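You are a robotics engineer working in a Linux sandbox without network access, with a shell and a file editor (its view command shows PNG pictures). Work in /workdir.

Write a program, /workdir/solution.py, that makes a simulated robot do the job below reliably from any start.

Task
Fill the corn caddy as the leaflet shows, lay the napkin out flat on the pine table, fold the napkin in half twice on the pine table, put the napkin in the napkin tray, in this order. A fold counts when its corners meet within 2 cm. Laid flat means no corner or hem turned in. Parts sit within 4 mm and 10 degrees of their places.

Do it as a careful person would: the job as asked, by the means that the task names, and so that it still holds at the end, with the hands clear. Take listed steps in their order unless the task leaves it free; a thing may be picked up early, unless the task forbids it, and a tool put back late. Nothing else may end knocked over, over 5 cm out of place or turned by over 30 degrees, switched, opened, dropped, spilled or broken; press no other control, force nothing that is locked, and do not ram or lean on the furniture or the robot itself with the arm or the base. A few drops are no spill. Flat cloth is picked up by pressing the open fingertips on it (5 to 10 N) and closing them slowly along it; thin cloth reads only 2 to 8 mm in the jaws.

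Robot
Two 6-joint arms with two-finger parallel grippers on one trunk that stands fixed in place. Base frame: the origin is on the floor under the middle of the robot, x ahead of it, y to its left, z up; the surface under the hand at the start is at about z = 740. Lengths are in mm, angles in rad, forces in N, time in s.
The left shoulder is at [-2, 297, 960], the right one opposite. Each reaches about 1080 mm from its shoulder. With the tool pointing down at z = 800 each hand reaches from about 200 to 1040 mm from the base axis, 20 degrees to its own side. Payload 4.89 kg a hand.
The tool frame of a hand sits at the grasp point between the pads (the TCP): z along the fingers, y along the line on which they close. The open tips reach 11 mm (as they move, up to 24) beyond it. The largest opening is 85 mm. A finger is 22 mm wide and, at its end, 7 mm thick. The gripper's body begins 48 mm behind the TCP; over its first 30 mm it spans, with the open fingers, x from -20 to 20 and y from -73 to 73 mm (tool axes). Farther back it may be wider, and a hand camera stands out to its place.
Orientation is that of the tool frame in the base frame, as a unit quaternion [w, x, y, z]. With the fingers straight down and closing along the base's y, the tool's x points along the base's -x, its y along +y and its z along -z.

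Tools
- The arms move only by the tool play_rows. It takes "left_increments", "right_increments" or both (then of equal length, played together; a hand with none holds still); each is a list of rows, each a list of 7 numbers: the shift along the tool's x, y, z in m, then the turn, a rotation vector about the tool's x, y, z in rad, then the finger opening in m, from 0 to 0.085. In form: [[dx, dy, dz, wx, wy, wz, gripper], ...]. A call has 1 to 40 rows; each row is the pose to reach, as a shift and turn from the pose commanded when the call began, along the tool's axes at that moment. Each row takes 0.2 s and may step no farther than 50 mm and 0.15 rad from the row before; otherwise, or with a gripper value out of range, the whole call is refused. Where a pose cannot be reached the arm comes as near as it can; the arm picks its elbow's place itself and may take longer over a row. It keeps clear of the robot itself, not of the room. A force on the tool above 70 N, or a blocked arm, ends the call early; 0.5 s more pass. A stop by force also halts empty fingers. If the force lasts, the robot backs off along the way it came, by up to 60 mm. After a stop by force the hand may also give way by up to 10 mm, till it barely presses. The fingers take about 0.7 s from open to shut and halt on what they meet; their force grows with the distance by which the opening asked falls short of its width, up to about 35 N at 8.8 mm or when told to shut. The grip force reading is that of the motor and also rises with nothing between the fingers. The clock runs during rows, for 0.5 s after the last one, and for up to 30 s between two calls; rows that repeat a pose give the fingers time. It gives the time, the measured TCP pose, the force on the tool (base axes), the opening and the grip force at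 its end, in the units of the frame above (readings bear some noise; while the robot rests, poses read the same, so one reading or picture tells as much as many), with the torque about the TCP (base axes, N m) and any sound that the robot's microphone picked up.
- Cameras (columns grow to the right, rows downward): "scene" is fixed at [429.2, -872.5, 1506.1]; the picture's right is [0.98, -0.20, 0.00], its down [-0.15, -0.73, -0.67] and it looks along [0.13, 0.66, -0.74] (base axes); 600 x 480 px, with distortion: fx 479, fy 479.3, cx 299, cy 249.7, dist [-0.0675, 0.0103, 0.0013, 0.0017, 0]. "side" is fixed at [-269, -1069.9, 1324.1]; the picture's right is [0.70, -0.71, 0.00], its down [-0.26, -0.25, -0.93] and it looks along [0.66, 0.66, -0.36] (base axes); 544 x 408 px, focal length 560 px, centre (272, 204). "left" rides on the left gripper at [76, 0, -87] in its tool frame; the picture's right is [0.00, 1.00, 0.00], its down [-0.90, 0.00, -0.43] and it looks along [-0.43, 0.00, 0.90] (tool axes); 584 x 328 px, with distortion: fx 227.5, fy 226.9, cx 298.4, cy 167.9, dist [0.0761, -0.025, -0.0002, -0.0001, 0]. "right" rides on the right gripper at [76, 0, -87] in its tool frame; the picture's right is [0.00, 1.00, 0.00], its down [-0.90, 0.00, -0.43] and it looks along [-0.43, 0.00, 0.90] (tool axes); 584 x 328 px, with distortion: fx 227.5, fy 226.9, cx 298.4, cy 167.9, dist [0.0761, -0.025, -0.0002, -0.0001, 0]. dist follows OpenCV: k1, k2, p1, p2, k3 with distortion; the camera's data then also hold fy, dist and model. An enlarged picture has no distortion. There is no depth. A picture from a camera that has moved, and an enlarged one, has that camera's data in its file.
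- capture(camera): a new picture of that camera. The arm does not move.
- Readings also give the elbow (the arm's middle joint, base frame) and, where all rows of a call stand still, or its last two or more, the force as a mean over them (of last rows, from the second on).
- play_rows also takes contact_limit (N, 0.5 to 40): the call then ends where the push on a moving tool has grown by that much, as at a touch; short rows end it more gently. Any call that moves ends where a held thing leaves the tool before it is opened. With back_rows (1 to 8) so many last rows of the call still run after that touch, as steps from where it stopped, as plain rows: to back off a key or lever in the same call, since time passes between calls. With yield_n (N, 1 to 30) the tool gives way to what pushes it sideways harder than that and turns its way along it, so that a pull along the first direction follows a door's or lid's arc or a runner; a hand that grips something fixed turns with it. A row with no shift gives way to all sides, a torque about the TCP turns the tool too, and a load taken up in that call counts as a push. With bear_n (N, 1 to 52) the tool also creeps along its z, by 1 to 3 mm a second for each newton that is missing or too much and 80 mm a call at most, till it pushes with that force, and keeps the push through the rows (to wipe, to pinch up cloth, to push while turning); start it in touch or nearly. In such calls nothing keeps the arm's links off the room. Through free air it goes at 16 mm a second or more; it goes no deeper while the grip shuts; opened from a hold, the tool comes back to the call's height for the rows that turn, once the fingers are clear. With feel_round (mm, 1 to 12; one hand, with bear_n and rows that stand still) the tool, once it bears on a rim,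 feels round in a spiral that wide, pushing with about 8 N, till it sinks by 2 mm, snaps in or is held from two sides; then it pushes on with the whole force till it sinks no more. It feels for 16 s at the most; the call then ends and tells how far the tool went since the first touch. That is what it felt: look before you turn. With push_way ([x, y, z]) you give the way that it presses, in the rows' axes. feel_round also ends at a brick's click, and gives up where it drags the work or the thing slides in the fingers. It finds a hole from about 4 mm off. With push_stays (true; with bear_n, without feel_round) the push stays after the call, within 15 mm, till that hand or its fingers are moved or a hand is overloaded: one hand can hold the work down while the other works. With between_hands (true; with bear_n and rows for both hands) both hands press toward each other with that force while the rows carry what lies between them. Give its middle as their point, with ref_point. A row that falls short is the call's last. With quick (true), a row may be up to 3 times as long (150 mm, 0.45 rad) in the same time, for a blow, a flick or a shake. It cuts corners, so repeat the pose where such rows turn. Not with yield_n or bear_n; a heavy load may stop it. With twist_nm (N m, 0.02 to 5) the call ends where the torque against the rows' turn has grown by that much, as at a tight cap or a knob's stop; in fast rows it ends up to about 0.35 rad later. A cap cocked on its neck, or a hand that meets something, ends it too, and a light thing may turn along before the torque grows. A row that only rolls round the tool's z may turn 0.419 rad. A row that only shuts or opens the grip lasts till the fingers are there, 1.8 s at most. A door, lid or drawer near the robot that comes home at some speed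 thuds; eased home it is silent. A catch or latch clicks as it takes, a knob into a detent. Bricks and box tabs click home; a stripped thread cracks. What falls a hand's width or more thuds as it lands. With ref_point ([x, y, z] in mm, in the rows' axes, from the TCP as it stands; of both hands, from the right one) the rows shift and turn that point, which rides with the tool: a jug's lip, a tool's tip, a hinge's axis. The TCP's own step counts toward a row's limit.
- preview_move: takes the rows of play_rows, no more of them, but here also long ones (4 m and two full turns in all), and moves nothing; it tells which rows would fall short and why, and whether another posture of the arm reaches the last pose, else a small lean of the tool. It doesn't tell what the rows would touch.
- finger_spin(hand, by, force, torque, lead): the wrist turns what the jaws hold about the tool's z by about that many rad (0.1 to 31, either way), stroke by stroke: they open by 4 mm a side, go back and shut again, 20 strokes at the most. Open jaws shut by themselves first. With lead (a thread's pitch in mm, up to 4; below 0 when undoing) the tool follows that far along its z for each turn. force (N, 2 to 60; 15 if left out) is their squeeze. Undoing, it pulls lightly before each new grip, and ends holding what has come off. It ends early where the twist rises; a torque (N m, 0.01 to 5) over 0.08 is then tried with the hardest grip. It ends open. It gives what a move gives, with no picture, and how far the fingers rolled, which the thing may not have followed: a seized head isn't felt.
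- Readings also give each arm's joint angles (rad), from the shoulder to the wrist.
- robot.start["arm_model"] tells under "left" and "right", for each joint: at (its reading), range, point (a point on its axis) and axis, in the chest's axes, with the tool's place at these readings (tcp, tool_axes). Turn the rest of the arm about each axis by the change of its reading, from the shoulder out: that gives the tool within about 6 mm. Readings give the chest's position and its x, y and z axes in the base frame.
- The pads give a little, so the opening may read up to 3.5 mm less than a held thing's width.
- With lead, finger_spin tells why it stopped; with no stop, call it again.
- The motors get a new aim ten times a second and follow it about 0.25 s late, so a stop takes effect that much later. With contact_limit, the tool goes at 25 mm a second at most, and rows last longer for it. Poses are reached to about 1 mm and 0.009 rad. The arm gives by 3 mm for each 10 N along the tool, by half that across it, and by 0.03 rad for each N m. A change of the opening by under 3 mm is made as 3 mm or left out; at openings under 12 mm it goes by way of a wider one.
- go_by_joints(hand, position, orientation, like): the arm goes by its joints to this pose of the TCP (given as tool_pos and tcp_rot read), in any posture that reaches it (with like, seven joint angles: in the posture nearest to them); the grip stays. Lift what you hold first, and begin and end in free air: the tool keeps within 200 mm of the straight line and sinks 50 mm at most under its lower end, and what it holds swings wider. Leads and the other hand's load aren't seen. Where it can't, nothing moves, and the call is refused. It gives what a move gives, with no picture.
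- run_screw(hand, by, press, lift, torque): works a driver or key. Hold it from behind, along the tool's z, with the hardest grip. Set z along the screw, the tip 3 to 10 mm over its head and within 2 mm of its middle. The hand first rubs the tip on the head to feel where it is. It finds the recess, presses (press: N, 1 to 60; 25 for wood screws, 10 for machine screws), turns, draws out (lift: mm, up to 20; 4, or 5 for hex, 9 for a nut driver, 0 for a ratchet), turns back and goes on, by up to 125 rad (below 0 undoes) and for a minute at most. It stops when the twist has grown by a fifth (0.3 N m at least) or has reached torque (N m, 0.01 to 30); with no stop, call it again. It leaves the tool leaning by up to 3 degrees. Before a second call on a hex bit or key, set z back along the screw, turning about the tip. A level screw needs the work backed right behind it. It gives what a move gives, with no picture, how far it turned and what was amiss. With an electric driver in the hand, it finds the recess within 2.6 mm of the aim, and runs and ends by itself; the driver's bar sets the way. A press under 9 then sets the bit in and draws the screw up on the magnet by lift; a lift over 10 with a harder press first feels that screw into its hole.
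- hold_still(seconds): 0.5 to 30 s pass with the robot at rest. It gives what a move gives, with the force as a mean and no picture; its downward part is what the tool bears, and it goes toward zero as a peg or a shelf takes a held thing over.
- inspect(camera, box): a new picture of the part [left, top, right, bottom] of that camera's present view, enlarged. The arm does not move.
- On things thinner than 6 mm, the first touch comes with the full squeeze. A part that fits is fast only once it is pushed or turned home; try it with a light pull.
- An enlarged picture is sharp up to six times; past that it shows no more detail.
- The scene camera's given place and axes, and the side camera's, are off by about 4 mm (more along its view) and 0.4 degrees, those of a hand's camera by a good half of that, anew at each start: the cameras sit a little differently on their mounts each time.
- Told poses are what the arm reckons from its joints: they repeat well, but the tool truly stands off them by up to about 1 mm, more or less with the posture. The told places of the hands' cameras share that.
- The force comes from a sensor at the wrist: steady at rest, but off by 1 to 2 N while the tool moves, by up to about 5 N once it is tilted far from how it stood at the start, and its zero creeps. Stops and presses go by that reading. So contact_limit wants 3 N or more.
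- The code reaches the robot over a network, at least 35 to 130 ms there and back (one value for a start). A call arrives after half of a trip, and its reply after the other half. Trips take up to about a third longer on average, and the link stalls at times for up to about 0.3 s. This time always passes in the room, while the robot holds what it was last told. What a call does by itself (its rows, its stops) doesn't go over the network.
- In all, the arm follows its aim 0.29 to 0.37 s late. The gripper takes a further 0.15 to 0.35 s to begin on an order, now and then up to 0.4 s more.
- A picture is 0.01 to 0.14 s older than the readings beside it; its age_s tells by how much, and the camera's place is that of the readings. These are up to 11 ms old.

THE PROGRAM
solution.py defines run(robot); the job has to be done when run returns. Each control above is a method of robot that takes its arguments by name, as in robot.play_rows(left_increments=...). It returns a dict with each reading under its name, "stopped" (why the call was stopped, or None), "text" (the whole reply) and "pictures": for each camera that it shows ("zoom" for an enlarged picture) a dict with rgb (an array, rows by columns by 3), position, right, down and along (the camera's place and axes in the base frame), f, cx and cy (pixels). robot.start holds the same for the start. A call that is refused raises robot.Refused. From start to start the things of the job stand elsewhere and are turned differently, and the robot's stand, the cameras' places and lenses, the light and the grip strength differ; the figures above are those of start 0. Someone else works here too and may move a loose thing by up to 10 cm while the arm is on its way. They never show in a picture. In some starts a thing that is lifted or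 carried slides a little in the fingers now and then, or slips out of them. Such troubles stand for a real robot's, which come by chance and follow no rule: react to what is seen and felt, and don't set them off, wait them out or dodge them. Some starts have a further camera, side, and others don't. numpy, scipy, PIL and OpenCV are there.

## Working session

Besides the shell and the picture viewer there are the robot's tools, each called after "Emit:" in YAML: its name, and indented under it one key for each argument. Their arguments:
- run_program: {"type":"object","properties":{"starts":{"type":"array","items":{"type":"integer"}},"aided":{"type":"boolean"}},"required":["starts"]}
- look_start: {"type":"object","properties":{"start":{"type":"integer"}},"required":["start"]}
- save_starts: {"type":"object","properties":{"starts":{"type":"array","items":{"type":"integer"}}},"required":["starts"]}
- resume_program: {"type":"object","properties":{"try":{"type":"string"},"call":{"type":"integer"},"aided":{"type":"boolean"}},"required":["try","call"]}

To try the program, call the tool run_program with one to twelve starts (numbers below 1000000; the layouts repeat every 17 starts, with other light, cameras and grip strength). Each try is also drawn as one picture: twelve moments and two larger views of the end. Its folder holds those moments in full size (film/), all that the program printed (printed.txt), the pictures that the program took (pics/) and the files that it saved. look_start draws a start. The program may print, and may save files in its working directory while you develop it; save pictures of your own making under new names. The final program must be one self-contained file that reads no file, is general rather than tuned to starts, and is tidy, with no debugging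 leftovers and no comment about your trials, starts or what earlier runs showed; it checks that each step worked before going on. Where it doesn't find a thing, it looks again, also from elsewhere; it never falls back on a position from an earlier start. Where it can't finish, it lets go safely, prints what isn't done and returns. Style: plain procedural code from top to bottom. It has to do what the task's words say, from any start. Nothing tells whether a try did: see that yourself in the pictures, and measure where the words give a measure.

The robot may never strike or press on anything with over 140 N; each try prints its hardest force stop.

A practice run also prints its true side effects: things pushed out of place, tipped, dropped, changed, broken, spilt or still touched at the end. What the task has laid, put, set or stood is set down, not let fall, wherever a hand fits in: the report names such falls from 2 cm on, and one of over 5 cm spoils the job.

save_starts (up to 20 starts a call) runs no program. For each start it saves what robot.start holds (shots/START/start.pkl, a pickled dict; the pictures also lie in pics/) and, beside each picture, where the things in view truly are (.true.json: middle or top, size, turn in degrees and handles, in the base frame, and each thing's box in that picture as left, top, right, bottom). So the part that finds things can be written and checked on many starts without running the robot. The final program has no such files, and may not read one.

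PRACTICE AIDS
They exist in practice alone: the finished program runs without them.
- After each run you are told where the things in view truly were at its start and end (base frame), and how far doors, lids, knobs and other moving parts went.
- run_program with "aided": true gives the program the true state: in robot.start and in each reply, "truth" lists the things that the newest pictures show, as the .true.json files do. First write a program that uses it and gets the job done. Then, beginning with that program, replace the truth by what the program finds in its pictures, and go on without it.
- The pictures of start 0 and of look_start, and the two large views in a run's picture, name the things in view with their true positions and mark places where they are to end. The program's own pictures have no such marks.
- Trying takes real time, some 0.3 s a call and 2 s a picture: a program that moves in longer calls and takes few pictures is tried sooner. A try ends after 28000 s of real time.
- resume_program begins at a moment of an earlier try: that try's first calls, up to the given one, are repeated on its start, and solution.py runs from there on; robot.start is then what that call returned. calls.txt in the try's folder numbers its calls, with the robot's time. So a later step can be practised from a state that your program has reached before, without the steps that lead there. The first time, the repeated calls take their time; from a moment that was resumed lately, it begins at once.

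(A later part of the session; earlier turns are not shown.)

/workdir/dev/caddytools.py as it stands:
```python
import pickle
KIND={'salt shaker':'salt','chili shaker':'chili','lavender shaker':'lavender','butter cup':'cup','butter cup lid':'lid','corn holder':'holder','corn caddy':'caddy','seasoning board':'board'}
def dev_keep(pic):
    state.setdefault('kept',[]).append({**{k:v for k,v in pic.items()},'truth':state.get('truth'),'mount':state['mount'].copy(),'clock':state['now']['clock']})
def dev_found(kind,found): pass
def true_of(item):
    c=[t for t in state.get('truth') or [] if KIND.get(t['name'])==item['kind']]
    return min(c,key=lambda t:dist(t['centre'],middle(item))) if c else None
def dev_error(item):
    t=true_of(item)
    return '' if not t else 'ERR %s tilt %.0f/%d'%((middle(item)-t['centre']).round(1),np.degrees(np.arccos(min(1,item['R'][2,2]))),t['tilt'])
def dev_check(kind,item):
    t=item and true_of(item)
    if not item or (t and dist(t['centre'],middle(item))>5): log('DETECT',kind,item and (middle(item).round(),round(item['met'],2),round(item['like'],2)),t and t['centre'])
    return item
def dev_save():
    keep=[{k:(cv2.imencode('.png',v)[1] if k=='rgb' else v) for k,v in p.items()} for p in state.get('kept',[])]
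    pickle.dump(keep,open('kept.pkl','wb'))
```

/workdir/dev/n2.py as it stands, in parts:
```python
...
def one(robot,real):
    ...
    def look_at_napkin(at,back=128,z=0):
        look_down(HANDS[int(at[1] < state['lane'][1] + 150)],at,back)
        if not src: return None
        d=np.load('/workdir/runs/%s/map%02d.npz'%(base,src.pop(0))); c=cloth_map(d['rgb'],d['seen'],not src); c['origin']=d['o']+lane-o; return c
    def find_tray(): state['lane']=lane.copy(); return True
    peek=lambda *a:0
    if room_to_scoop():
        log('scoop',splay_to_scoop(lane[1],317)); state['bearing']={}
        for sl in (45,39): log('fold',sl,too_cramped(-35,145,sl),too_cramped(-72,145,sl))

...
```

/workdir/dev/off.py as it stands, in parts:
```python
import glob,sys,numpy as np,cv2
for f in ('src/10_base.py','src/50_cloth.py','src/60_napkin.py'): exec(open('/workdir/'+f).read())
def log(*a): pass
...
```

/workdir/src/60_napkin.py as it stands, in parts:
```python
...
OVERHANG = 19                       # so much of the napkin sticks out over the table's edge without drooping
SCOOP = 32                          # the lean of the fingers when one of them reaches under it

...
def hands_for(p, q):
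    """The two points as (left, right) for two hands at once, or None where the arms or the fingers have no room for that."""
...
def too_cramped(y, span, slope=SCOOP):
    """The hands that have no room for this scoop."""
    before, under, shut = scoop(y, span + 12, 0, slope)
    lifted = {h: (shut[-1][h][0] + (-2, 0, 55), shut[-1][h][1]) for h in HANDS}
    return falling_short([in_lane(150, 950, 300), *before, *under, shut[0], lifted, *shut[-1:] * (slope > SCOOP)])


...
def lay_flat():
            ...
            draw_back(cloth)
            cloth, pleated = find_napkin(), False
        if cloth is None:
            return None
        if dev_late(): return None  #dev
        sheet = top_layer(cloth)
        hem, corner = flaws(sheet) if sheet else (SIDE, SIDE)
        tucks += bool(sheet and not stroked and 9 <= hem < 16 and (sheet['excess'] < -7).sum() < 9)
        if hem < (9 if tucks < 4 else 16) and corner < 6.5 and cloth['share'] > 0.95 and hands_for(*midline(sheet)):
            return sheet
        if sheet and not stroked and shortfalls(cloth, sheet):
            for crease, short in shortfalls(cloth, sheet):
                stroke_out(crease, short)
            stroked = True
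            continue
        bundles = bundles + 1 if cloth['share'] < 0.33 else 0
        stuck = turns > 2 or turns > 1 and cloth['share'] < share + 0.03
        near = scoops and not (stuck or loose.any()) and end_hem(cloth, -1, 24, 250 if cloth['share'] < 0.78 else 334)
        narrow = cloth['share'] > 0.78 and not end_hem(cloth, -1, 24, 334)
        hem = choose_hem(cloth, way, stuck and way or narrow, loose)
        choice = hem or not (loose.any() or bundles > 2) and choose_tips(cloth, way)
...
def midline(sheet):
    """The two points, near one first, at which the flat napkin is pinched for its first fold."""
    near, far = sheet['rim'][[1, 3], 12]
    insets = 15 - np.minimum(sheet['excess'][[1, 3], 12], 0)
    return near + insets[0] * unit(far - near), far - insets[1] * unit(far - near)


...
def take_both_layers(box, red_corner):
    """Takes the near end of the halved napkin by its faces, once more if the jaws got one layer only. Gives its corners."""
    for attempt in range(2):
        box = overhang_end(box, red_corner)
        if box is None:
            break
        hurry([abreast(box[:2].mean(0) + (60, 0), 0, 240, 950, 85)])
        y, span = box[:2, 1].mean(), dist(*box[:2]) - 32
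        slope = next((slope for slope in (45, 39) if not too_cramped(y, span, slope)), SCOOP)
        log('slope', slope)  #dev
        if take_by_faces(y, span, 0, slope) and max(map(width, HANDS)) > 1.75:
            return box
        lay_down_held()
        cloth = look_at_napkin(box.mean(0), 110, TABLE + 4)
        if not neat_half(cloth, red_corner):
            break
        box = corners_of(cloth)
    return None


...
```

```bash
cd /workdir && python3 - <<'E'
p='src/60_napkin.py'; s=open(p).read()
s=s.replace("slope = next((slope for slope in (45, 39) if not too_cramped(y, span, slope)), SCOOP)","slope = SCOOP if too_cramped(y, span, STEEP) else STEEP")
s=s.replace("SCOOP = 32                          # the lean of the fingers when one of them reaches under it","SCOOP, STEEP = 32, 39               # the lean of the fingers when one of them reaches under it, and where there is room for more")
s=s.replace("""and hands_for(*midline(sheet)):
            return sheet
""","""and hands_for(*midline(sheet)):
            if hem >= 9:
                print(f'A snag in the hem, {hem:.0f} mm deep, did not come out.')
            return sheet
""")
open(p,'w').write(s)
p='dev/n2.py'; s=open(p).read()
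s=s.replace("for sl in (45,39)","for sl in (39,)")
open(p,'w').write(s)
E
./build.sh src/*.py dev/devtools.py dev/caddytools.py dev/n2.py && python3 dev/names.py | tail -5; timeout 100 python3 dev/fuzz.py 2>&1 | tail -3
```

```text
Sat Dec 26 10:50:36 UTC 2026
twice run
undefined traceback 2181
undefined glob 2259
undefined V 2328
unused ['shot', 'scene_shot', 'corner_shots', 'resumed', 'tray_view', 'counter', 'rel', 'dev_save']
runs/057_start6/map34.npz [('tuck', 3, np.float64(0.949))]
runs/057_start6/map35.npz [('tuck', 5, np.float64(0.976))]
runs/057_start6/map36.npz [('tuck', 2, np.float64(0.969))]
```

Emit:
run_program:
  starts: [0,2,3,6,7,8,10,11,12,13,14,16]
  aided: true

```text
start 0: the program ran to its end; ended at 600 s after 246 calls; force stops 0; side effects: none; picture: runs/059_start0/film.png
truly, at the start (base frame, mm): corn caddy middle [457.0, -394.0, 756.0], turned -80.0 degrees; salt shaker middle [637.0, -401.0, 784.0], turned -165.0 degrees; chili shaker middle [744.0, -370.0, 772.0], turned 136.0 degrees; lavender shaker middle [703.0, -433.0, 784.0], turned -21.0 degrees; butter cup middle [595.0, -543.0, 760.0], turned -45.0 degrees; butter cup lid middle [684.0, -265.0, 764.0], turned 136.0 degrees; corn holder middle [783.0, -440.0, 749.0], turned 35.0 degrees; corn holder middle [624.0, -292.0, 761.0], turned 129.0 degrees; napkin middle [598.0, -34.0, 761.0], its own corners [[598.0, -128.0, 741.0], [509.0, -51.0, 741.0], [674.0, 66.0, 742.0], [656.0, -24.0, 777.0]], 22% lying open; pine table top [748.0, -240.0, 740.0], turned 90.0 degrees; napkin tray top [516.0, 309.0, 746.0], turned -96.0 degrees; seasoning board middle [643.0, -370.0, 758.0], turned -90.0 degrees; napkin tray middle [516.0, 309.0, 755.0], turned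 -96.0 degrees
truly, at the end (base frame, mm): corn caddy middle [457.0, -394.0, 756.0], turned -80.0 degrees; salt shaker middle [637.0, -401.0, 784.0], turned -165.0 degrees; chili shaker middle [744.0, -370.0, 772.0], turned 136.0 degrees; lavender shaker middle [703.0, -433.0, 784.0], turned -21.0 degrees; butter cup middle [595.0, -543.0, 760.0], turned -45.0 degrees; butter cup lid middle [684.0, -265.0, 764.0], turned 136.0 degrees; corn holder middle [783.0, -440.0, 749.0], turned 35.0 degrees; corn holder middle [624.0, -292.0, 761.0], turned 129.0 degrees; napkin middle [685.0, -31.0, 752.0], its own corners [[703.0, -160.0, 741.0], [622.0, -79.0, 750.0], [677.0, 165.0, 741.0], [643.0, -22.0, 749.0]], 28% lying open; pine table top [748.0, -240.0, 740.0], turned 90.0 degrees; napkin tray top [516.0, 309.0, 746.0], turned -96.0 degrees; napkin tray middle [516.0, 309.0, 755.0], turned -96.0 degrees

start 2: the program ran to its end; ended at 625 s after 282 calls; force stops 0; side effects: none; picture: runs/059_start2/film.png
truly, at the start (base frame, mm): corn caddy middle [462.0, -391.0, 756.0], turned -82.0 degrees; salt shaker middle [621.0, -593.0, 772.0], turned 46.0 degrees; chili shaker middle [593.0, -480.0, 784.0], turned 62.0 degrees; lavender shaker middle [707.0, -560.0, 772.0], turned 18.0 degrees; butter cup middle [605.0, -403.0, 772.0], turned 66.0 degrees; butter cup lid middle [683.0, -328.0, 764.0], turned -88.0 degrees; corn holder middle [699.0, -492.0, 761.0], turned 121.0 degrees; corn holder middle [553.0, -552.0, 749.0], turned -88.0 degrees; napkin middle [646.0, -129.0, 761.0], its own corners [[636.0, -254.0, 741.0], [584.0, -163.0, 741.0], [700.0, -27.0, 742.0], [650.0, -105.0, 784.0]], 22% lying open; pine table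 top [748.0, -290.0, 740.0], turned 90.0 degrees; napkin tray top [514.0, 229.0, 746.0], turned -94.0 degrees; seasoning board middle [643.0, -420.0, 758.0], turned -90.0 degrees; napkin tray middle [514.0, 229.0, 755.0], turned -94.0 degrees
truly, at the end (base frame, mm): corn caddy middle [462.0, -391.0, 756.0], turned -82.0 degrees; salt shaker middle [621.0, -593.0, 772.0], turned 46.0 degrees; chili shaker middle [593.0, -480.0, 784.0], turned 62.0 degrees; lavender shaker middle [707.0, -560.0, 772.0], turned 18.0 degrees; butter cup middle [605.0, -403.0, 772.0], turned 66.0 degrees; butter cup lid middle [683.0, -328.0, 764.0], turned -88.0 degrees; corn holder middle [699.0, -492.0, 761.0], turned 121.0 degrees; corn holder middle [553.0, -552.0, 749.0], turned -88.0 degrees; napkin middle [528.0, 245.0, 749.0], its own corners [[434.0, 173.0, 747.0], [432.0, 174.0, 748.0], [432.0, 173.0, 754.0], [434.0, 177.0, 747.0]], 26% lying open; pine table top [748.0, -290.0, 740.0], turned 90.0 degrees; napkin tray top [515.0, 229.0, 746.0], turned -94.0 degrees; seasoning board middle [643.0, -420.0, 758.0], turned -90.0 degrees; napkin tray middle [515.0, 229.0, 755.0], turned -94.0 degrees; caddy leaflet middle [962.0, -330.0, 873.0], turned -75.0 degrees

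start 3: the program ran to its end; ended at 652 s after 306 calls; force stops 0; side effects: none; picture: runs/059_start3/film.png
truly, at the start (base frame, mm): corn caddy middle [456.0, -397.0, 756.0], turned -91.0 degrees; salt shaker middle [674.0, -576.0, 757.0], turned 177.0 degrees; chili shaker middle [750.0, -474.0, 772.0], turned -11.0 degrees; lavender shaker middle [596.0, -561.0, 772.0], turned 15.0 degrees; butter cup middle [702.0, -383.0, 772.0], turned 4.0 degrees; butter cup lid middle [598.0, -371.0, 764.0], turned -93.0 degrees; corn holder middle [666.0, -323.0, 761.0], turned 38.0 degrees; corn holder middle [633.0, -320.0, 761.0], turned -23.0 degrees; napkin middle [586.0, -90.0, 761.0], its own corners [[578.0, -178.0, 741.0], [508.0, -97.0, 741.0], [652.0, 10.0, 741.0], [605.0, -73.0, 793.0]], 22% lying open; pine table top [748.0, -290.0, 740.0], turned 90.0 degrees; napkin tray top [521.0, 263.0, 746.0], turned -92.0 degrees; napkin tray middle [521.0, 263.0, 755.0], turned -92.0 degrees; seasoning board middle [632.0, -408.0, 758.0], turned -93.0 degrees
truly, at the end (base frame, mm): corn caddy middle [456.0, -397.0, 756.0], turned -91.0 degrees; salt shaker middle [674.0, -576.0, 757.0], turned 177.0 degrees; chili shaker middle [750.0, -474.0, 772.0], turned -11.0 degrees; lavender shaker middle [596.0, -561.0, 772.0], turned 15.0 degrees; butter cup middle [702.0, -383.0, 772.0], turned 4.0 degrees; butter cup lid middle [598.0, -371.0, 764.0], turned -93.0 degrees; corn holder middle [666.0, -323.0, 761.0], turned 38.0 degrees; corn holder middle [633.0, -320.0, 761.0], turned -23.0 degrees; napkin middle [525.0, 273.0, 749.0], its own corners [[430.0, 205.0, 747.0], [428.0, 201.0, 747.0], [429.0, 202.0, 756.0], [429.0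, 207.0, 747.0]], 26% lying open; pine table top [748.0, -290.0, 740.0], turned 90.0 degrees; napkin tray top [521.0, 263.0, 746.0], turned -92.0 degrees; seasoning board middle [632.0, -408.0, 758.0], turned -93.0 degrees; napkin tray middle [521.0, 263.0, 755.0], turned -92.0 degrees; caddy leaflet middle [970.0, -340.0, 873.0], turned -91.0 degrees

start 6: the program ran to its end; ended at 579 s after 269 calls; force stops 0; side effects: none; picture: runs/059_start6/film.png
truly, at the start (base frame, mm): corn caddy middle [451.0, -397.0, 756.0], turned -90.0 degrees; salt shaker middle [656.0, -258.0, 784.0], turned -19.0 degrees; chili shaker middle [723.0, -317.0, 772.0], turned 26.0 degrees; lavender shaker middle [750.0, -404.0, 772.0], turned -144.0 degrees; butter cup middle [662.0, -544.0, 760.0], turned 94.0 degrees; butter cup lid middle [593.0, -319.0, 764.0], turned -93.0 degrees; corn holder middle [586.0, -385.0, 761.0], turned 107.0 degrees; corn holder middle [671.0, -318.0, 761.0], turned -155.0 degrees; napkin middle [597.0, -68.0, 762.0], its own corners [[567.0, -167.0, 741.0], [513.0, -74.0, 741.0], [678.0, -2.0, 745.0], [604.0, -77.0, 802.0]], 22% lying open; pine table top [748.0, -240.0, 740.0], turned 90.0 degrees; napkin tray top [507.0, 288.0, 746.0], turned -81.0 degrees; seasoning board middle [628.0, -357.0, 758.0], turned -93.0 degrees; napkin tray middle [507.0, 288.0, 755.0], turned -81.0 degrees
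truly, at the end (base frame, mm): corn caddy middle [451.0, -397.0, 756.0], turned -90.0 degrees; salt shaker middle [656.0, -259.0, 784.0], turned -19.0 degrees; chili shaker middle [723.0, -317.0, 772.0], turned 26.0 degrees; lavender shaker middle [750.0, -404.0, 772.0], turned -144.0 degrees; butter cup middle [662.0, -544.0, 760.0], turned 94.0 degrees; butter cup lid middle [593.0, -319.0, 764.0], turned -93.0 degrees; corn holder middle [586.0, -385.0, 761.0], turned 107.0 degrees; corn holder middle [671.0, -318.0, 761.0], turned -155.0 degrees; napkin middle [627.0, -83.0, 746.0], its own corners [[699.0, 43.0, 749.0], [525.0, 55.0, 741.0], [439.0, -129.0, 741.0], [613.0, -138.0, 758.0]], 49% lying open; pine table top [748.0, -240.0, 740.0], turned 90.0 degrees; napkin tray top [507.0, 288.0, 746.0], turned -81.0 degrees; napkin tray middle [507.0, 288.0, 755.0], turned -81.0 degrees

start 7: the program ran to its end; ended at 569 s after 251 calls; force stops 0; side effects: none; picture: runs/059_start7/film.png
truly, at the start (base frame, mm): corn caddy middle [497.0, -351.0, 756.0], turned -95.0 degrees; salt shaker middle [735.0, -291.0, 784.0], turned -165.0 degrees; chili shaker middle [582.0, -479.0, 757.0], turned -91.0 degrees; lavender shaker middle [813.0, -413.0, 772.0], turned -62.0 degrees; butter cup middle [657.0, -406.0, 772.0], turned -90.0 degrees; butter cup lid middle [657.0, -334.0, 764.0], turned -90.0 degrees; corn holder middle [685.0, -537.0, 749.0], turned 82.0 degrees; corn holder middle [787.0, -295.0, 749.0], turned -23.0 degrees; napkin middle [669.0, -66.0, 761.0], its own corners [[677.0, -168.0, 741.0], [585.0, -100.0, 741.0], [731.0, 40.0, 741.0], [752.0, -67.0, 747.0]], 23% lying open; pine table top [798.0, -240.0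, 740.0], turned 90.0 degrees; napkin tray top [552.0, 272.0, 746.0], turned -95.0 degrees; napkin tray middle [552.0, 272.0, 755.0], turned -95.0 degrees; seasoning board middle [693.0, -370.0, 758.0], turned -90.0 degrees
truly, at the end (base frame, mm): corn caddy middle [497.0, -351.0, 756.0], turned -95.0 degrees; salt shaker middle [735.0, -291.0, 784.0], turned -165.0 degrees; chili shaker middle [582.0, -479.0, 757.0], turned -91.0 degrees; lavender shaker middle [813.0, -413.0, 772.0], turned -62.0 degrees; butter cup middle [657.0, -406.0, 772.0], turned -90.0 degrees; butter cup lid middle [657.0, -334.0, 764.0], turned -90.0 degrees; corn holder middle [685.0, -537.0, 749.0], turned 82.0 degrees; corn holder middle [787.0, -295.0, 749.0], turned -23.0 degrees; napkin middle [607.0, -52.0, 742.0], its own corners [[431.0, 122.0, 748.0], [432.0, -228.0, 743.0], [783.0, -227.0, 752.0], [784.0, 123.0, 741.0]], 100% lying open; pine table top [798.0, -240.0, 740.0], turned 90.0 degrees; napkin tray top [552.0, 272.0, 746.0], turned -95.0 degrees; napkin tray middle [552.0, 272.0, 755.0], turned -95.0 degrees

start 8: the program ran to its end; ended at 641 s after 295 calls; force stops 0; side effects: none; picture: runs/059_start8/film.png
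truly, at the start (base frame, mm): corn caddy middle [472.0, -400.0, 756.0], turned -92.0 degrees; salt shaker middle [608.0, -372.0, 784.0], turned -64.0 degrees; chili shaker middle [602.0, -594.0, 757.0], turned -179.0 degrees; lavender shaker middle [754.0, -399.0, 772.0], turned 116.0 degrees; butter cup middle [607.0, -456.0, 772.0], turned -90.0 degrees; butter cup lid middle [719.0, -579.0, 752.0], turned 63.0 degrees; corn holder middle [667.0, -368.0, 761.0], turned 153.0 degrees; corn holder middle [744.0, -470.0, 749.0], turned 127.0 degrees; napkin middle [567.0, -50.0, 760.0], its own corners [[557.0, -134.0, 741.0], [492.0, -54.0, 741.0], [646.0, 49.0, 742.0], [585.0, -38.0, 793.0]], 23% lying open; pine table top [748.0, -290.0, 740.0], turned 90.0 degrees; napkin tray top [535.0, 238.0, 746.0], turned -67.0 degrees; seasoning board middle [643.0, -420.0, 758.0], turned -90.0 degrees; napkin tray middle [535.0, 238.0, 755.0], turned -67.0 degrees
truly, at the end (base frame, mm): corn caddy middle [472.0, -400.0, 756.0], turned -92.0 degrees; salt shaker middle [608.0, -372.0, 784.0], turned -64.0 degrees; chili shaker middle [602.0, -594.0, 757.0], turned -179.0 degrees; lavender shaker middle [754.0, -399.0, 772.0], turned 116.0 degrees; butter cup middle [607.0, -456.0, 772.0], turned -90.0 degrees; butter cup lid middle [719.0, -579.0, 752.0], turned 63.0 degrees; corn holder middle [667.0, -368.0, 761.0], turned 153.0 degrees; corn holder middle [744.0, -470.0, 749.0], turned 127.0 degrees; napkin middle [642.0, -117.0, 745.0], its own corners [[499.0, -158.0, 741.0], [490.0, 38.0, 744.0], [709.0, 49.0, 741.0], [697.0, -178.0, 760.0]], 57% lying open; pine table top [748.0, -290.0, 740.0], turned 90.0 degrees; napkin tray top [535.0, 238.0, 746.0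], turned -67.0 degrees; napkin tray middle [535.0, 238.0, 755.0], turned -67.0 degrees

start 10: the program ran to its end; ended at 639 s after 268 calls; force stops 2, the hardest at 70 N; side effects: none; picture: runs/059_start10/film.png
truly, at the start (base frame, mm): corn caddy middle [369.0, -424.0, 756.0], turned -89.0 degrees; salt shaker middle [605.0, -366.0, 784.0], turned 150.0 degrees; chili shaker middle [678.0, -463.0, 772.0], turned -117.0 degrees; lavender shaker middle [599.0, -581.0, 757.0], turned 6.0 degrees; butter cup middle [552.0, -458.0, 772.0], turned 149.0 degrees; butter cup lid middle [502.0, -385.0, 764.0], turned -84.0 degrees; corn holder middle [462.0, -602.0, 749.0], turned 146.0 degrees; corn holder middle [563.0, -562.0, 749.0], turned 127.0 degrees; napkin middle [580.0, -84.0, 763.0], its own corners [[577.0, -181.0, 741.0], [503.0, -107.0, 741.0], [643.0, 3.0, 741.0], [589.0, -79.0, 803.0]], 22% lying open; pine table top [648.0, -290.0, 740.0], turned 90.0 degrees; napkin tray top [435.0, 234.0, 746.0], turned -71.0 degrees; seasoning board middle [542.0, -417.0, 758.0], turned -84.0 degrees; napkin tray middle [435.0, 234.0, 755.0], turned -71.0 degrees
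truly, at the end (base frame, mm): corn caddy middle [369.0, -424.0, 756.0], turned -89.0 degrees; salt shaker middle [604.0, -366.0, 784.0], turned 150.0 degrees; chili shaker middle [678.0, -463.0, 772.0], turned -117.0 degrees; lavender shaker middle [599.0, -581.0, 757.0], turned 6.0 degrees; butter cup middle [551.0, -459.0, 772.0], turned 150.0 degrees; butter cup lid middle [501.0, -386.0, 764.0], turned -83.0 degrees; corn holder middle [462.0, -602.0, 749.0], turned 146.0 degrees; corn holder middle [563.0, -562.0, 749.0], turned 127.0 degrees; napkin middle [589.0, -111.0, 749.0], its own corners [[643.0, -261.0, 758.0], [455.0, -80.0, 753.0], [617.0, 107.0, 747.0], [525.0, -166.0, 743.0]], 34% lying open; pine table top [648.0, -290.0, 740.0], turned 90.0 degrees; napkin tray top [435.0, 234.0, 746.0], turned -71.0 degrees; napkin tray middle [435.0, 234.0, 755.0], turned -71.0 degrees

start 11: the program ran to its end; ended at 643 s after 305 calls; force stops 0; side effects: none; picture: runs/059_start11/film.png
truly, at the start (base frame, mm): corn caddy middle [318.0, -331.0, 756.0], turned -94.0 degrees; salt shaker middle [531.0, -254.0, 784.0], turned -120.0 degrees; chili shaker middle [612.0, -430.0, 757.0], turned 89.0 degrees; lavender shaker middle [621.0, -239.0, 772.0], turned -121.0 degrees; butter cup middle [464.0, -509.0, 760.0], turned 149.0 degrees; butter cup lid middle [447.0, -366.0, 764.0], turned -73.0 degrees; corn holder middle [664.0, -298.0, 749.0], turned 21.0 degrees; corn holder middle [520.0, -413.0, 761.0], turned -135.0 degrees; napkin middle [439.0, 38.0, 761.0], its own corners [[450.0, -60.0, 741.0], [362.0, 9.0, 741.0], [498.0, 124.0, 741.0], [488.0, 30.0, 796.0]], 24% lying open; pine table top [598.0, -190.0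, 740.0], turned 90.0 degrees; napkin tray top [349.0, 335.0, 746.0], turned -83.0 degrees; seasoning board middle [491.0, -327.0, 758.0], turned -92.0 degrees; caddy leaflet middle [808.0, -222.0, 873.0], turned -86.0 degrees; blue t-shirt middle [588.0, -816.0, 768.0], its own corners (two of the hem, then the upper outer ends) [[525.0, -798.0, 742.0], [554.0, -885.0, 742.0], [584.0, -912.0, 741.0], [544.0, -733.0, 741.0]], the middle of its top edge [688.0, -837.0, 742.0], 20% lying open
truly, at the end (base frame, mm): corn caddy middle [318.0, -331.0, 756.0], turned -94.0 degrees; salt shaker middle [531.0, -254.0, 784.0], turned -120.0 degrees; chili shaker middle [612.0, -430.0, 757.0], turned 89.0 degrees; lavender shaker middle [621.0, -239.0, 772.0], turned -121.0 degrees; butter cup middle [464.0, -509.0, 760.0], turned 149.0 degrees; butter cup lid middle [447.0, -366.0, 764.0], turned -73.0 degrees; corn holder middle [664.0, -298.0, 749.0], turned 21.0 degrees; corn holder middle [520.0, -413.0, 761.0], turned -135.0 degrees; napkin middle [345.0, 341.0, 750.0], its own corners [[253.0, 411.0, 757.0], [251.0, 412.0, 757.0], [251.0, 415.0, 747.0], [271.0, 425.0, 747.0]], 26% lying open; pine table top [598.0, -190.0, 740.0], turned 90.0 degrees; napkin tray top [349.0, 335.0, 746.0], turned -83.0 degrees; seasoning board middle [491.0, -327.0, 758.0], turned -92.0 degrees; napkin tray middle [349.0, 335.0, 755.0], turned -83.0 degrees; caddy leaflet middle [808.0, -222.0, 873.0], turned -86.0 degrees

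start 12: the program ran to its end; ended at 645 s after 302 calls; force stops 0; side effects: none; picture: runs/059_start12/film.png
truly, at the start (base frame, mm): corn caddy middle [443.0, -436.0, 756.0], turned -91.0 degrees; salt shaker middle [755.0, -520.0, 772.0], turned -110.0 degrees; chili shaker middle [747.0, -326.0, 772.0], turned -155.0 degrees; lavender shaker middle [649.0, -314.0, 784.0], turned 10.0 degrees; butter cup middle [673.0, -515.0, 772.0], turned 60.0 degrees; butter cup lid middle [759.0, -394.0, 752.0], turned -75.0 degrees; corn holder middle [549.0, -490.0, 749.0], turned -2.0 degrees; corn holder middle [703.0, -448.0, 761.0], turned 104.0 degrees; napkin middle [639.0, -51.0, 761.0], its own corners [[621.0, -141.0, 741.0], [557.0, -45.0, 741.0], [719.0, 14.0, 741.0], [663.0, -45.0, 782.0]], 22% lying open; pine table top [748.0, -290.0, 740.0], turned 90.0 degrees; napkin tray top [537.0, 252.0, 746.0], turned -90.0 degrees; seasoning board middle [643.0, -420.0, 758.0], turned -90.0 degrees; napkin tray middle [537.0, 252.0, 755.0], turned -90.0 degrees
truly, at the end (base frame, mm): corn caddy middle [443.0, -436.0, 756.0], turned -91.0 degrees; salt shaker middle [755.0, -520.0, 772.0], turned -110.0 degrees; chili shaker middle [747.0, -326.0, 772.0], turned -155.0 degrees; lavender shaker middle [649.0, -314.0, 784.0], turned 10.0 degrees; butter cup middle [673.0, -515.0, 772.0], turned 60.0 degrees; butter cup lid middle [759.0, -394.0, 752.0], turned -75.0 degrees; corn holder middle [549.0, -490.0, 749.0], turned -2.0 degrees; corn holder middle [703.0, -448.0, 761.0], turned 104.0 degrees; napkin middle [555.0, 259.0, 749.0], its own corners [[466.0, 182.0, 747.0], [467.0, 189.0, 747.0], [467.0, 176.0, 749.0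], [466.0, 178.0, 748.0]], 26% lying open; pine table top [748.0, -290.0, 740.0], turned 90.0 degrees; napkin tray top [537.0, 252.0, 746.0], turned -90.0 degrees; seasoning board middle [643.0, -420.0, 758.0], turned -90.0 degrees; napkin tray middle [537.0, 252.0, 755.0], turned -90.0 degrees; caddy leaflet middle [949.0, -317.0, 873.0], turned -79.0 degrees

start 13: the program ran to its end; ended at 716 s after 369 calls; force stops 0; side effects: none; picture: runs/059_start13/film.png
truly, at the start (base frame, mm): corn caddy middle [356.0, -407.0, 756.0], turned -84.0 degrees; salt shaker middle [560.0, -371.0, 784.0], turned -120.0 degrees; chili shaker middle [591.0, -501.0, 784.0], turned 148.0 degrees; lavender shaker middle [504.0, -457.0, 784.0], turned 128.0 degrees; butter cup middle [673.0, -355.0, 760.0], turned 153.0 degrees; butter cup lid middle [656.0, -441.0, 752.0], turned -14.0 degrees; corn holder middle [547.0, -555.0, 749.0], turned 71.0 degrees; corn holder middle [485.0, -355.0, 761.0], turned -56.0 degrees; napkin middle [518.0, -53.0, 762.0], its own corners [[496.0, -134.0, 741.0], [435.0, -51.0, 741.0], [605.0, 16.0, 741.0], [528.0, -65.0, 801.0]], 22% lying open; pine table top [648.0, -290.0, 740.0], turned 90.0 degrees; napkin tray top [436.0, 259.0, 746.0], turned -90.0 degrees; seasoning board middle [527.0, -409.0, 758.0], turned -91.0 degrees; napkin tray middle [436.0, 259.0, 755.0], turned -90.0 degrees
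truly, at the end (base frame, mm): corn caddy middle [356.0, -407.0, 756.0], turned -84.0 degrees; salt shaker middle [560.0, -371.0, 784.0], turned -120.0 degrees; chili shaker middle [591.0, -501.0, 784.0], turned 148.0 degrees; lavender shaker middle [504.0, -457.0, 784.0], turned 128.0 degrees; butter cup middle [673.0, -355.0, 760.0], turned 153.0 degrees; butter cup lid middle [656.0, -441.0, 752.0], turned -14.0 degrees; corn holder middle [547.0, -555.0, 749.0], turned 71.0 degrees; corn holder middle [485.0, -355.0, 761.0], turned -56.0 degrees; napkin middle [445.0, 267.0, 749.0], its own corners [[354.0, 188.0, 748.0], [357.0, 187.0, 751.0], [359.0, 191.0, 751.0], [354.0, 195.0, 747.0]], 26% lying open; pine table top [648.0, -290.0, 740.0], turned 90.0 degrees; napkin tray top [436.0, 259.0, 746.0], turned -90.0 degrees; seasoning board middle [527.0, -409.0, 758.0], turned -91.0 degrees; napkin tray middle [436.0, 259.0, 755.0], turned -90.0 degrees; caddy leaflet middle [868.0, -336.0, 873.0], turned -102.0 degrees

start 14: the program ran to its end; ended at 672 s after 318 calls; force stops 0; side effects: none; picture: runs/059_start14/film.png
truly, at the start (base frame, mm): corn caddy middle [348.0, -305.0, 756.0], turned -85.0 degrees; salt shaker middle [538.0, -462.0, 772.0], turned -68.0 degrees; chili shaker middle [674.0, -233.0, 772.0], turned 150.0 degrees; lavender shaker middle [495.0, -272.0, 784.0], turned 7.0 degrees; butter cup middle [564.0, -353.0, 772.0], turned 122.0 degrees; butter cup lid middle [678.0, -393.0, 752.0], turned 172.0 degrees; corn holder middle [597.0, -267.0, 761.0], turned -16.0 degrees; corn holder middle [460.0, -381.0, 751.0], turned 16.0 degrees; napkin middle [558.0, 48.0, 759.0], its own corners [[532.0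, -73.0, 741.0], [474.0, 31.0, 741.0], [631.0, 128.0, 741.0], [570.0, 65.0, 791.0]], 23% lying open; pine table top [648.0, -190.0, 740.0], turned 90.0 degrees; napkin tray top [388.0, 362.0, 746.0], turned -88.0 degrees; seasoning board middle [551.0, -317.0, 758.0], turned -92.0 degrees; caddy leaflet middle [868.0, -239.0, 873.0], turned -90.0 degrees; napkin tray middle [388.0, 362.0, 755.0], turned -88.0 degrees
truly, at the end (base frame, mm): corn caddy middle [348.0, -305.0, 756.0], turned -85.0 degrees; salt shaker middle [538.0, -462.0, 772.0], turned -68.0 degrees; chili shaker middle [674.0, -233.0, 772.0], turned 150.0 degrees; lavender shaker middle [495.0, -272.0, 784.0], turned 7.0 degrees; butter cup middle [564.0, -353.0, 772.0], turned 122.0 degrees; butter cup lid middle [678.0, -393.0, 752.0], turned 172.0 degrees; corn holder middle [597.0, -267.0, 761.0], turned -16.0 degrees; corn holder middle [460.0, -381.0, 751.0], turned 16.0 degrees; napkin middle [485.0, 17.0, 742.0], its own corners [[664.0, -154.0, 743.0], [314.0, -156.0, 741.0], [310.0, 194.0, 743.0], [660.0, 187.0, 741.0]], 97% lying open; pine table top [648.0, -190.0, 740.0], turned 90.0 degrees; napkin tray top [388.0, 361.0, 746.0], turned -88.0 degrees; napkin tray middle [388.0, 361.0, 755.0], turned -88.0 degrees

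start 16: the program ran to its end; ended at 652 s after 312 calls; force stops 0; side effects: none; picture: runs/059_start16/film.png
truly, at the start (base frame, mm): corn caddy middle [394.0, -413.0, 756.0], turned -86.0 degrees; salt shaker middle [685.0, -452.0, 772.0], turned -47.0 degrees; chili shaker middle [535.0, -577.0, 772.0], turned -37.0 degrees; lavender shaker middle [566.0, -461.0, 784.0], turned 82.0 degrees; butter cup middle [720.0, -371.0, 760.0], turned 39.0 degrees; butter cup lid middle [535.0, -362.0, 764.0], turned 133.0 degrees; corn holder middle [627.0, -307.0, 761.0], turned -101.0 degrees; corn holder middle [610.0, -452.0, 761.0], turned -175.0 degrees; napkin middle [498.0, -70.0, 762.0], its own corners [[470.0, -162.0, 741.0], [439.0, -85.0, 741.0], [588.0, -22.0, 742.0], [530.0, -66.0, 787.0]], 22% lying open; pine table top [698.0, -290.0, 740.0], turned 90.0 degrees; napkin tray top [442.0, 249.0, 746.0], turned -85.0 degrees; seasoning board middle [593.0, -417.0, 758.0], turned -92.0 degrees; napkin tray middle [442.0, 249.0, 755.0], turned -85.0 degrees
truly, at the end (base frame, mm): corn caddy middle [394.0, -413.0, 756.0], turned -86.0 degrees; salt shaker middle [685.0, -452.0, 772.0], turned -47.0 degrees; chili shaker middle [535.0, -577.0, 772.0], turned -37.0 degrees; lavender shaker middle [566.0, -461.0, 784.0], turned 82.0 degrees; butter cup middle [720.0, -371.0, 760.0], turned 39.0 degrees; butter cup lid middle [535.0, -362.0, 764.0], turned 133.0 degrees; corn holder middle [627.0, -307.0, 761.0], turned -101.0 degrees; corn holder middle [610.0, -452.0, 761.0], turned -175.0 degrees; napkin middle [529.0, -84.0, 742.0], its own corners [[363.0, 98.0, 744.0], [345.0, -246.0, 741.0], [699.0, -269.0, 741.0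], [715.0, 79.0, 744.0]], 99% lying open; pine table top [698.0, -290.0, 740.0], turned 90.0 degrees; napkin tray top [442.0, 249.0, 746.0], turned -85.0 degrees; napkin tray middle [442.0, 249.0, 755.0], turned -85.0 degrees
```

```bash
cd /workdir && python3 dev/seq.py 059 2>&1 | cut -c1-260
```

```text
0 1:.22 p ! 2:.55 p ! 3:.57 p ! 4:.68 T 5:.85 p 6:.85 T 7:.99f2/4 F1 8:H12 F2 9:H12 10:H12 11:Q8 TR 12:Q10 **OK@291/1257** 13:none 14:Q10 p Fe ! L 15:H24 p Fe L 16:.33 p ! 17:.33 p ! 18:.39 p ! 19:.24 p ! 20:.28 p ! 21:.27 p Fe L 22:.22 p ! 23:.27 **FAIL@600/2

2 1:.21 p ! 2:.21 p ! 3:.34 p ! 4:.47 p ! 5:.58 T 6:.74 p 7:.81 T 8:.99f3/3 F1 9:H2 F2 10:H8 11:Q13 TR 12:Q12 **OK@331/1590** 13:none 14:Q12 p Fe ! L 15:.31 p ! 16:.44 p 17:.40 p ! 18:.71 T L 19:.72 p 20:.81 T 21:1.00f2/5 F1 22:H9 F2 23:H10 24:Q15 TR 25:Q8 **O

3 1:.21 p ! 2:.36 p ! 3:.37 p ! 4:.60 T 5:.85 p 6:.84 T 7:1.00f1/6 F1 8:H6 F2 9:H5 10:Q15 11:Q15 p Fe L 12:.35 p ! 13:.40 p ! 14:.40 p ! 15:.68 T 16:.96f2/9 s s 17:.98f2/15 T 18:.98f1/12 s 19:.98f2/3 F1 20:H22 21:H22 p 22:.78 T 23:.98f2/9 s 24:.98f2/3 F1 25:H1

6 1:.22 p ! 2:.29 p ! 3:.41 p ! 4:.73 T 5:.97f3/10 s 6:.97f3/4 F1 7:H8 F2 8:H8 9:H9 10:Q8 TR 11:Q9 **OK@242/1147** 12:none 13:Q9 p Fe ! L 14:H14 p ! 15:H46 p 16:.44 p ! 17:.65 T 18:.97f8/2 F1 19:H30 F2 20:H30 21:Q33 TR 22:Q9 **OK@494/2500** 23:none 24:Q9 p Fe 

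7 1:.23 p ! 2:.24 p ! 3:.26 p Fe L 4:.20 p Fe L 5:.26 p ! 6:.20 p ! 7:.26 p Fe L 8:.31 p ! 9:.70 T 10:.97f3/2 F1 11:H4 F2 12:H5 13:Q13 TR 14:Q16 **OK@382/1967** 15:none 16:Q16 p Fe ! L 17:H47 p ! 18:.52 p ! 19:.62 T 20:.80 p 21:.82 T 22:.99f2/4 **FAIL@568/2940

8 1:.23 p ! 2:.51 p ! 3:.62 T L 4:.67 p 5:.78 T 6:.98f3/4 F1 7:H5 F2 8:H6 9:Q9 TR 10:Q17 **OK@253/1078** 11:none 12:Q17 p Fe ! L 13:.35 p ! 14:.60 p 15:.60 p ! 16:.58 17:.57 p ! 18:.66 T 19:.87 p 20:.68 T 21:.99f3/5 F1 22:H15 F2 23:H14 24:H14 L 25:H14 26:H14 p

10 1:.22 p ! 2:.17 p ! 3:.28 p Fe L 4:.27 p ! 5:.26 p ! 6:.45 p ! 7:.56 p ! 8:.64 T 9:.85 p 10:.81 T 11:.98f13/12 p L 12:.31 p 13:.41 p ! 14:.83 T 15:.97f6/15 p 16:.79 p 17:.77 T L 18:.78 p ! ! L 19:.73 T Fe L 20:.25 p ! 21:.34 **FAIL@638/3047**

11 1:.24 p ! 2:.46 p ! 3:.68 p ! 4:.78 p 5:.85 6:.99f2/4 F1 7:H2 F2 8:Q9 TR 9:Q21 **OK@227/1100** 10:none 11:Q21 p Fe L 12:none 13:Q21 p Fe L 14:none 15:Q21 p Fe ! L 16:H43 p ! 17:H25 p 18:.50 p ! 19:.38 p ! 20:.70 p ! 21:.65 p 22:.80 23:.99f1/4 F1 24:H8 F2 25

12 1:.22 p ! 2:.51 p 3:.67 T 4:.99f2/3 F1 5:H6 F2 6:H5 7:Q8 TR 8:Q9 **OK@198/892** 9:none 10:Q9 p Fe ! L 11:.41 p ! 12:.82 T 13:.99f2/3 F1 14:H2 F2 15:H2 16:Q4 TR 17:Q5 **OK@376/1735** 18:none 19:Q5 p Fe ! L 20:H35 p ! 21:.46 p ! 22:.68 T 23:.86 p 24:.83 T 25:

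13 1:.22 p ! 2:.55 p ! 3:.67 T 4:.98f1/3 F1 5:H5 F2 6:H5 7:Q13 TR 8:Q9 **OK@184/799** 9:none 10:Q9 p Fe ! L 11:.34 p ! 12:.38 p ! 13:.68 T 14:.97f5/4 F1 15:H30 F2 16:H31 17:Q30 EAR 18:Q30 p Fe ! L 19:.27 p ! 20:.32 p ! 21:.81 T L 22:.77 p ! 23:.70 T L 24:.97f2

14 1:.22 p ! 2:.49 p 3:.63 T L 4:.65 p ! 5:.70 T 6:.83 p 7:.68 T 8:.99f2/6 F1 9:H6 F2 10:H7 11:Q16 TR 12:Q14 **OK@310/1321** 13:none 14:Q14 p Fe ! L 15:H15 p ! 16:.35 p ! 17:.45 p ! 18:.69 T 19:.98f2/18 s s 20:.99f2/7 T 21:.94 p 22:.82 T 23:.82 p L 24:.42 p Fe

16 1:.23 p ! 2:.45 p ! 3:.47 p ! 4:.58 p ! 5:.61 T 6:.76 T 7:.77 p 8:.62 T 9:.99f2/4 F1 10:H7 F2 11:H6 L 12:H49 EAR 13:H49 p 14:.75 T L 15:.75 p 16:.78 T 17:.99f2/3 F1 18:H9 F2 19:H9 20:Q14 TR 21:Q12 **OK@537/2438** 22:none 23:Q12 p Fe ! L 24:.28 p ! 25:.36 p 
```

```bash
cd /workdir && python3 dev/seq.py 059 2>&1 | cut -c255-700 | grep -v '^$'; echo; grep -h -E "slope|RESULT" runs/059_start*/printed.txt runs/059_start*/log.txt 2>/dev/null | cut -c1-100 | sort | uniq -c | sort -rn | head -3; ls runs/059_start10
```

```text
@600/2964**
Q8 **OK@624/2961**
 25:H10 F2 26:H10 27:Q22 TR 28:Q10 **OK@652/2928**
 p Fe ! L 25:.25 p ! 26:.41 p ! 27:.49 **FAIL@578/2942**
8/2940**
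:H14 p 27:.38 p ! 28:.43 p ! 29:.58 **FAIL@640/2917**
 F2 25:Q14 TR 26:Q26 27:none 28:Q26 **FAIL@643/2969**
 T 25:1.00f2/5 F1 26:H8 F2 27:H7 28:Q23 TR 29:Q13 **OK@644/3056**
:.97f2/9 25:.99f2/6 s 26:.99f2/7 p 27:.81 T 28:.96f17/7 T 29:.97f9/4 s 30:.97f3/4 F1 31:H9 F2 32:H9 33:Q15 TR 34:Q9 **OK@715/3158**
2 p Fe L 25:.37 p ! 26:.68 T 27:.98f5/4 **FAIL@671/2933**
.36 p ! 26:.79 T 27:.98f4/4 **FAIL@651/2947**

      1 715.4 RESULT None Q9 [[-2,-2,8],[1,-3,11],[3,1,11],[-2,5,7]]
      1 671.5 slope 32
      1 671.4 RESULT the napkin is not laid flat, folded or put in its tray z [3,1,3,1]
calls.txt
film
film.png
log.txt
map01.npz
map02.npz
map03.npz
map04.npz
map05.npz
map06.npz
map07.npz
map08.npz
map09.npz
map10.npz
map11.npz
map12.npz
map13.npz
map14.npz
map15.npz
map16.npz
map17.npz
map18.npz
map19.npz
map20.npz
map21.npz
p01_under.jpg
p02_faces.jpg
p03_under.jpg
p04_faces.jpg
p05_under.jpg
p06_faces.jpg
p07_under.jpg
p08_faces.jpg
pics
printed.txt
solution.py
```

```bash
cd /workdir && cat dev/seq.py dev/devtools.py dev/f1.py
```

```text
import sys,glob,re
for d in sorted(glob.glob('/workdir/runs/%s_start*'%sys.argv[1]),key=lambda d:int(d.split('start')[1])):
    if len(sys.argv)>2 and d.split('start')[1] not in sys.argv[2:]: continue
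    out=[];n=0
    for l in open(d+'/log.txt'):
        t,_,r=l.strip().partition(' ')
        if r.startswith('VIEW'):
            m=re.match(r'VIEW (\d+)[= ](\S+)',r); q=re.search(r'Q\d+',r); h=re.search(r'H (\S+)',r); f=re.search(r'f\d+/\d+',r)
            hh=h and 'H%d'%max(sum(x*x for x in p)**.5 for p in eval(h.group(1)))
            out.append('%s:%s'%(m.group(1),q.group() if q else hh if h else m.group(2)[1:] if m.group(2)[0]=='0' else m.group(2))+(f.group() if f and float(m.group(2))>.94 else ''))
            real=re.search(r'real (\d+)',r)
        elif r.startswith('RESULT'):
            if n<1: out.append('**%s@%s/%s**'%('OK' if 'None' in r else 'FAIL',t.split('.')[0],real and real.group(1)))
            n+= 'None' not in r
        elif r.startswith('ears'):
            if 'True' in r: out.append('EAR')
        else:
            for k,v in (('PASS','p'),('TURN','T'),('FETCH','Fe'),('LOST','L'),('STROKE','s'),('FOLD1','F1'),('FOLD2','F2'),('TRAY','TR'),('CRASH','CRASH'),('CADDY','CADDY'),('stopped','!')):
                if r.startswith(k) and not (k=='stopped' and ('contact' in r or 'touch' in r or 'left the' in r)): out.append(v)
    print(d.split('start')[1],' '.join(out)); print()


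import json, os
STARTS={(600,0):0,(555,78):1,(560,-1):2,(560,20):3,(554,83):4,(547,122):5,(558,54):6,(553,91):7,(556,72):8,(640,119):9,(560,8):10,(560,4):11,(561,15):12,(560,-8):13,(643,106):14,(557,60):15,(620,-22):16}
def startno(robot):
    p=robot.start['left_tool_pos']
    return STARTS[min(STARTS,key=lambda k:np.hypot(k[0]-p[0],k[1]-p[1]))]
def log(*a):
    open('log.txt','a').write('%.1f '%state['now']['clock']+' '.join(map(str,a))+'\n')
def info():
    return str([np.round(pose(h)[0]).astype(int).tolist() for h in HANDS]).replace(' ','')+' '+str([width(h) for h in HANDS])
def truth(name):
    return [t for t in state.get('truth') or [] if t['name']==name]
def gaps():
    n=truth('napkin')
    if not n: return None
    k=np.array(n[0]['own_corners'])
    return [round(float(dist(k[i],k[j]))) for i,j in ((0,1),(2,3),(1,2),(3,0),(0,2),(1,3))]
def layers():
    n=truth('napkin')
    if not n: return ''
    k=np.array(n[0]['own_corners']); g=gaps()
    if max(g)<70: return 'Q%d '%max(g)+str((k-np.r_[k[:,:2].mean(0),740]).round().astype(int).tolist()).replace(' ','')
    for pairs in (((0,1),(2,3)),((1,2),(3,0))):
        if max(dist(k[i],k[j]) for i,j in pairs)<70:
            return 'H '+str([(k[i]-k[j]).round().astype(int).tolist() for i,j in sorted(pairs,key=lambda p:-k[p[0],0])]).replace(' ','')
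    return 'z '+str([int(p[2]-740) for p in k]).replace(' ','') if n[0]['lies_open']>.88 else ''
def dev_view(rgb,seen,o,c):
    n=truth('napkin'); state['k']=state.get('k',0)+1; state['true_corners']=np.array(n[0]['own_corners']) if n else None
    np.savez_compressed('map%02d.npz'%state['k'],rgb=rgb,seen=seen,o=o,true=np.array(n[0]['own_corners']) if n else 0,open=n[0]['lies_open'] if n else 0)
    if not c: log('VIEW',state['k'],'none'); return
    fs=top_layer(c,0) if c['share']>.8 else None
    log('VIEW %d=%.2f'%(state['k'],c['share']),'(%.2f)'%n[0]['lies_open'] if n and c['share']>.88 else '','f%d/%d'%flaws(fs) if fs else '',layers(),'real',round(time.time()-state['t0']))
def dev_tray(t,low):
    q=[x for x in truth('napkin tray') if 'top' in x]
    log('tray',t['p'][:2].round(),'met %.2f'%t['met'],q and (t['p'][:2]-q[0]['top'][:2]).round(1),'lane',state['lane'].round(),'width',round(2*(state['lane'][1]-low)))
def dev_late():
    return time.time()-state['t0']>state.get('limit',1e9)
def begin(robot):
    state.update(robot=robot,now=robot.start,truth=robot.start.get('truth'),t0=time.time())
    state['opening']={h:(lambda w:0 if w<15 else min(w,85))(robot.start[h+'_width']) for h in HANDS}
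    if all(h in robot.start['pictures'] for h in HANDS): state['lenses']={h:(robot.start['pictures'][h],pose(h)) for h in HANDS}
    state['mount']={h:np.zeros(6) for h in HANDS}; state['bearing']={}
def shot(tag):
    p=enlarge('left',[150,100,446,270]); cv2.imwrite('s%02d_%s.jpg'%(state['k'],tag),p['rgb'][...,::-1])
def scene_shot(tag):
    m=hands_line()[0]; u=project(state['robot'].start['pictures']['scene'],at_height(m,830))
    p=enlarge('scene',[u[0]-80,u[1]-64,u[0]+80,u[1]+64]); cv2.imwrite('c%02d_%s.jpg'%(state['k'],tag),p['rgb'][...,::-1])
def corner_shots(c,fs):
    import pickle; pic=capture('right'); out=[]
    for q in fs['corners']:
        u=project(pic,at_height(q,741)); u=np.clip(u,(56,32),(527,295)); out.append(enlarge('right',[u[0]-55,u[1]-31,u[0]+55,u[1]+31]))
    pickle.dump((out,fs['rim'],state['true_corners']),open('corners%02d.pkl'%state['k'],'wb'))
def peek(tag,hand='left'):
    state['n']=state.get('n',0)+1
    p=enlarge(hand,[170,95,426,250]); cv2.imwrite('p%02d_%s.jpg'%(state['n'],tag),p['rgb'][...,::-1]); n=truth('napkin'); log(tag,info(),n and str((np.array(n[0]['own_corners'])-np.r_[hands_line()[0],740]).round().astype(int).tolist()).replace(' ',''),round(time.time()-state['t0']))
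def resumed():
    p=pose('right')[0]; state['lane']=p[:2]+(0,52)
    rgb,seen,o=top_map(state['robot'].start['pictures']['zoom'],state['lane']); c=cloth_map(rgb,seen); c['origin']=o
    return c
def tray_view():
    t=state['tray'][0]
    hurry([{'right':(at_height(state['lane']+(0,-200),1000),down(90),85),'left':([t[0],t[1]+52,1050],down(-90),85)},{'left':()}])
    rgb,seen,o=top_map(enlarge('left',[105,0,490,216]),t,z=748.); c=cloth_map(rgb,seen); c and c.update(origin=o); dev_view(rgb,seen,o,c)
def counter(tag):
    for k in range(1000):
        try: os.mkdir('/tmp/%s_%d'%(tag,k)); return k
        except FileExistsError: pass
def scene(robot,no):
    import glob
    begin(robot); state['lenses']={h:(capture(h),pose(h)) for h in HANDS}
    layout(no)
def layout(no):
    import glob
    t=[json.load(open(f)) for k in (no,no+17,no+34) for f in glob.glob(f'/workdir/shots/{k}/pics/*.true.json')]; t=sum([x if isinstance(x,list) else x.get('things',x) for x in t],[])
    get=lambda n,k:[x for x in t if x['name']==n and k in x][0]
    mk=lambda kind,x,extra=0:thing(kind,at_height(x['centre'],TABLE),turned(UP,x['yaw']+extra))
    state['edge']=get('pine table','top')['top'][0]-395
    state['tray']=mk('tray',get('napkin tray','centre')); state['tray']['R']=turned(UP,wrap(get('napkin tray','centre')['yaw'],90))
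    state['caddy']=mk('caddy',get('corn caddy','centre')); state['board']=[mk('board',get('seasoning board','centre'))]
    low=max(b['p'][1]+np.abs(b['R'][1])@footprint(b) for b in (state['caddy'],*state['board'])); tray=state['tray']
    state['lane']=np.array([state['edge']+230,(low+tray['p'][1]-np.abs(tray['R'][1])@footprint(tray))/2])
    log('scene',no,state['edge'],state['lane'].round(),tray['p'][:2],round(heading(tray['R'][:,0])))
def rel():
    n=truth('napkin')
    return n and str((np.array(n[0]['own_corners'])-(state['edge'],round(state['lane'][1]),740)).round().astype(int).tolist()).replace(' ','')
job=run
def run(robot):
    global dev_late
    dev_late=lambda: time.time()-state['t0']>4300
    try: job(robot)
    finally:
        state['kept']=[p for p in state.get('kept',[]) if p['clock']<state.get('caddy_done',1e9)]; dev_save()
```

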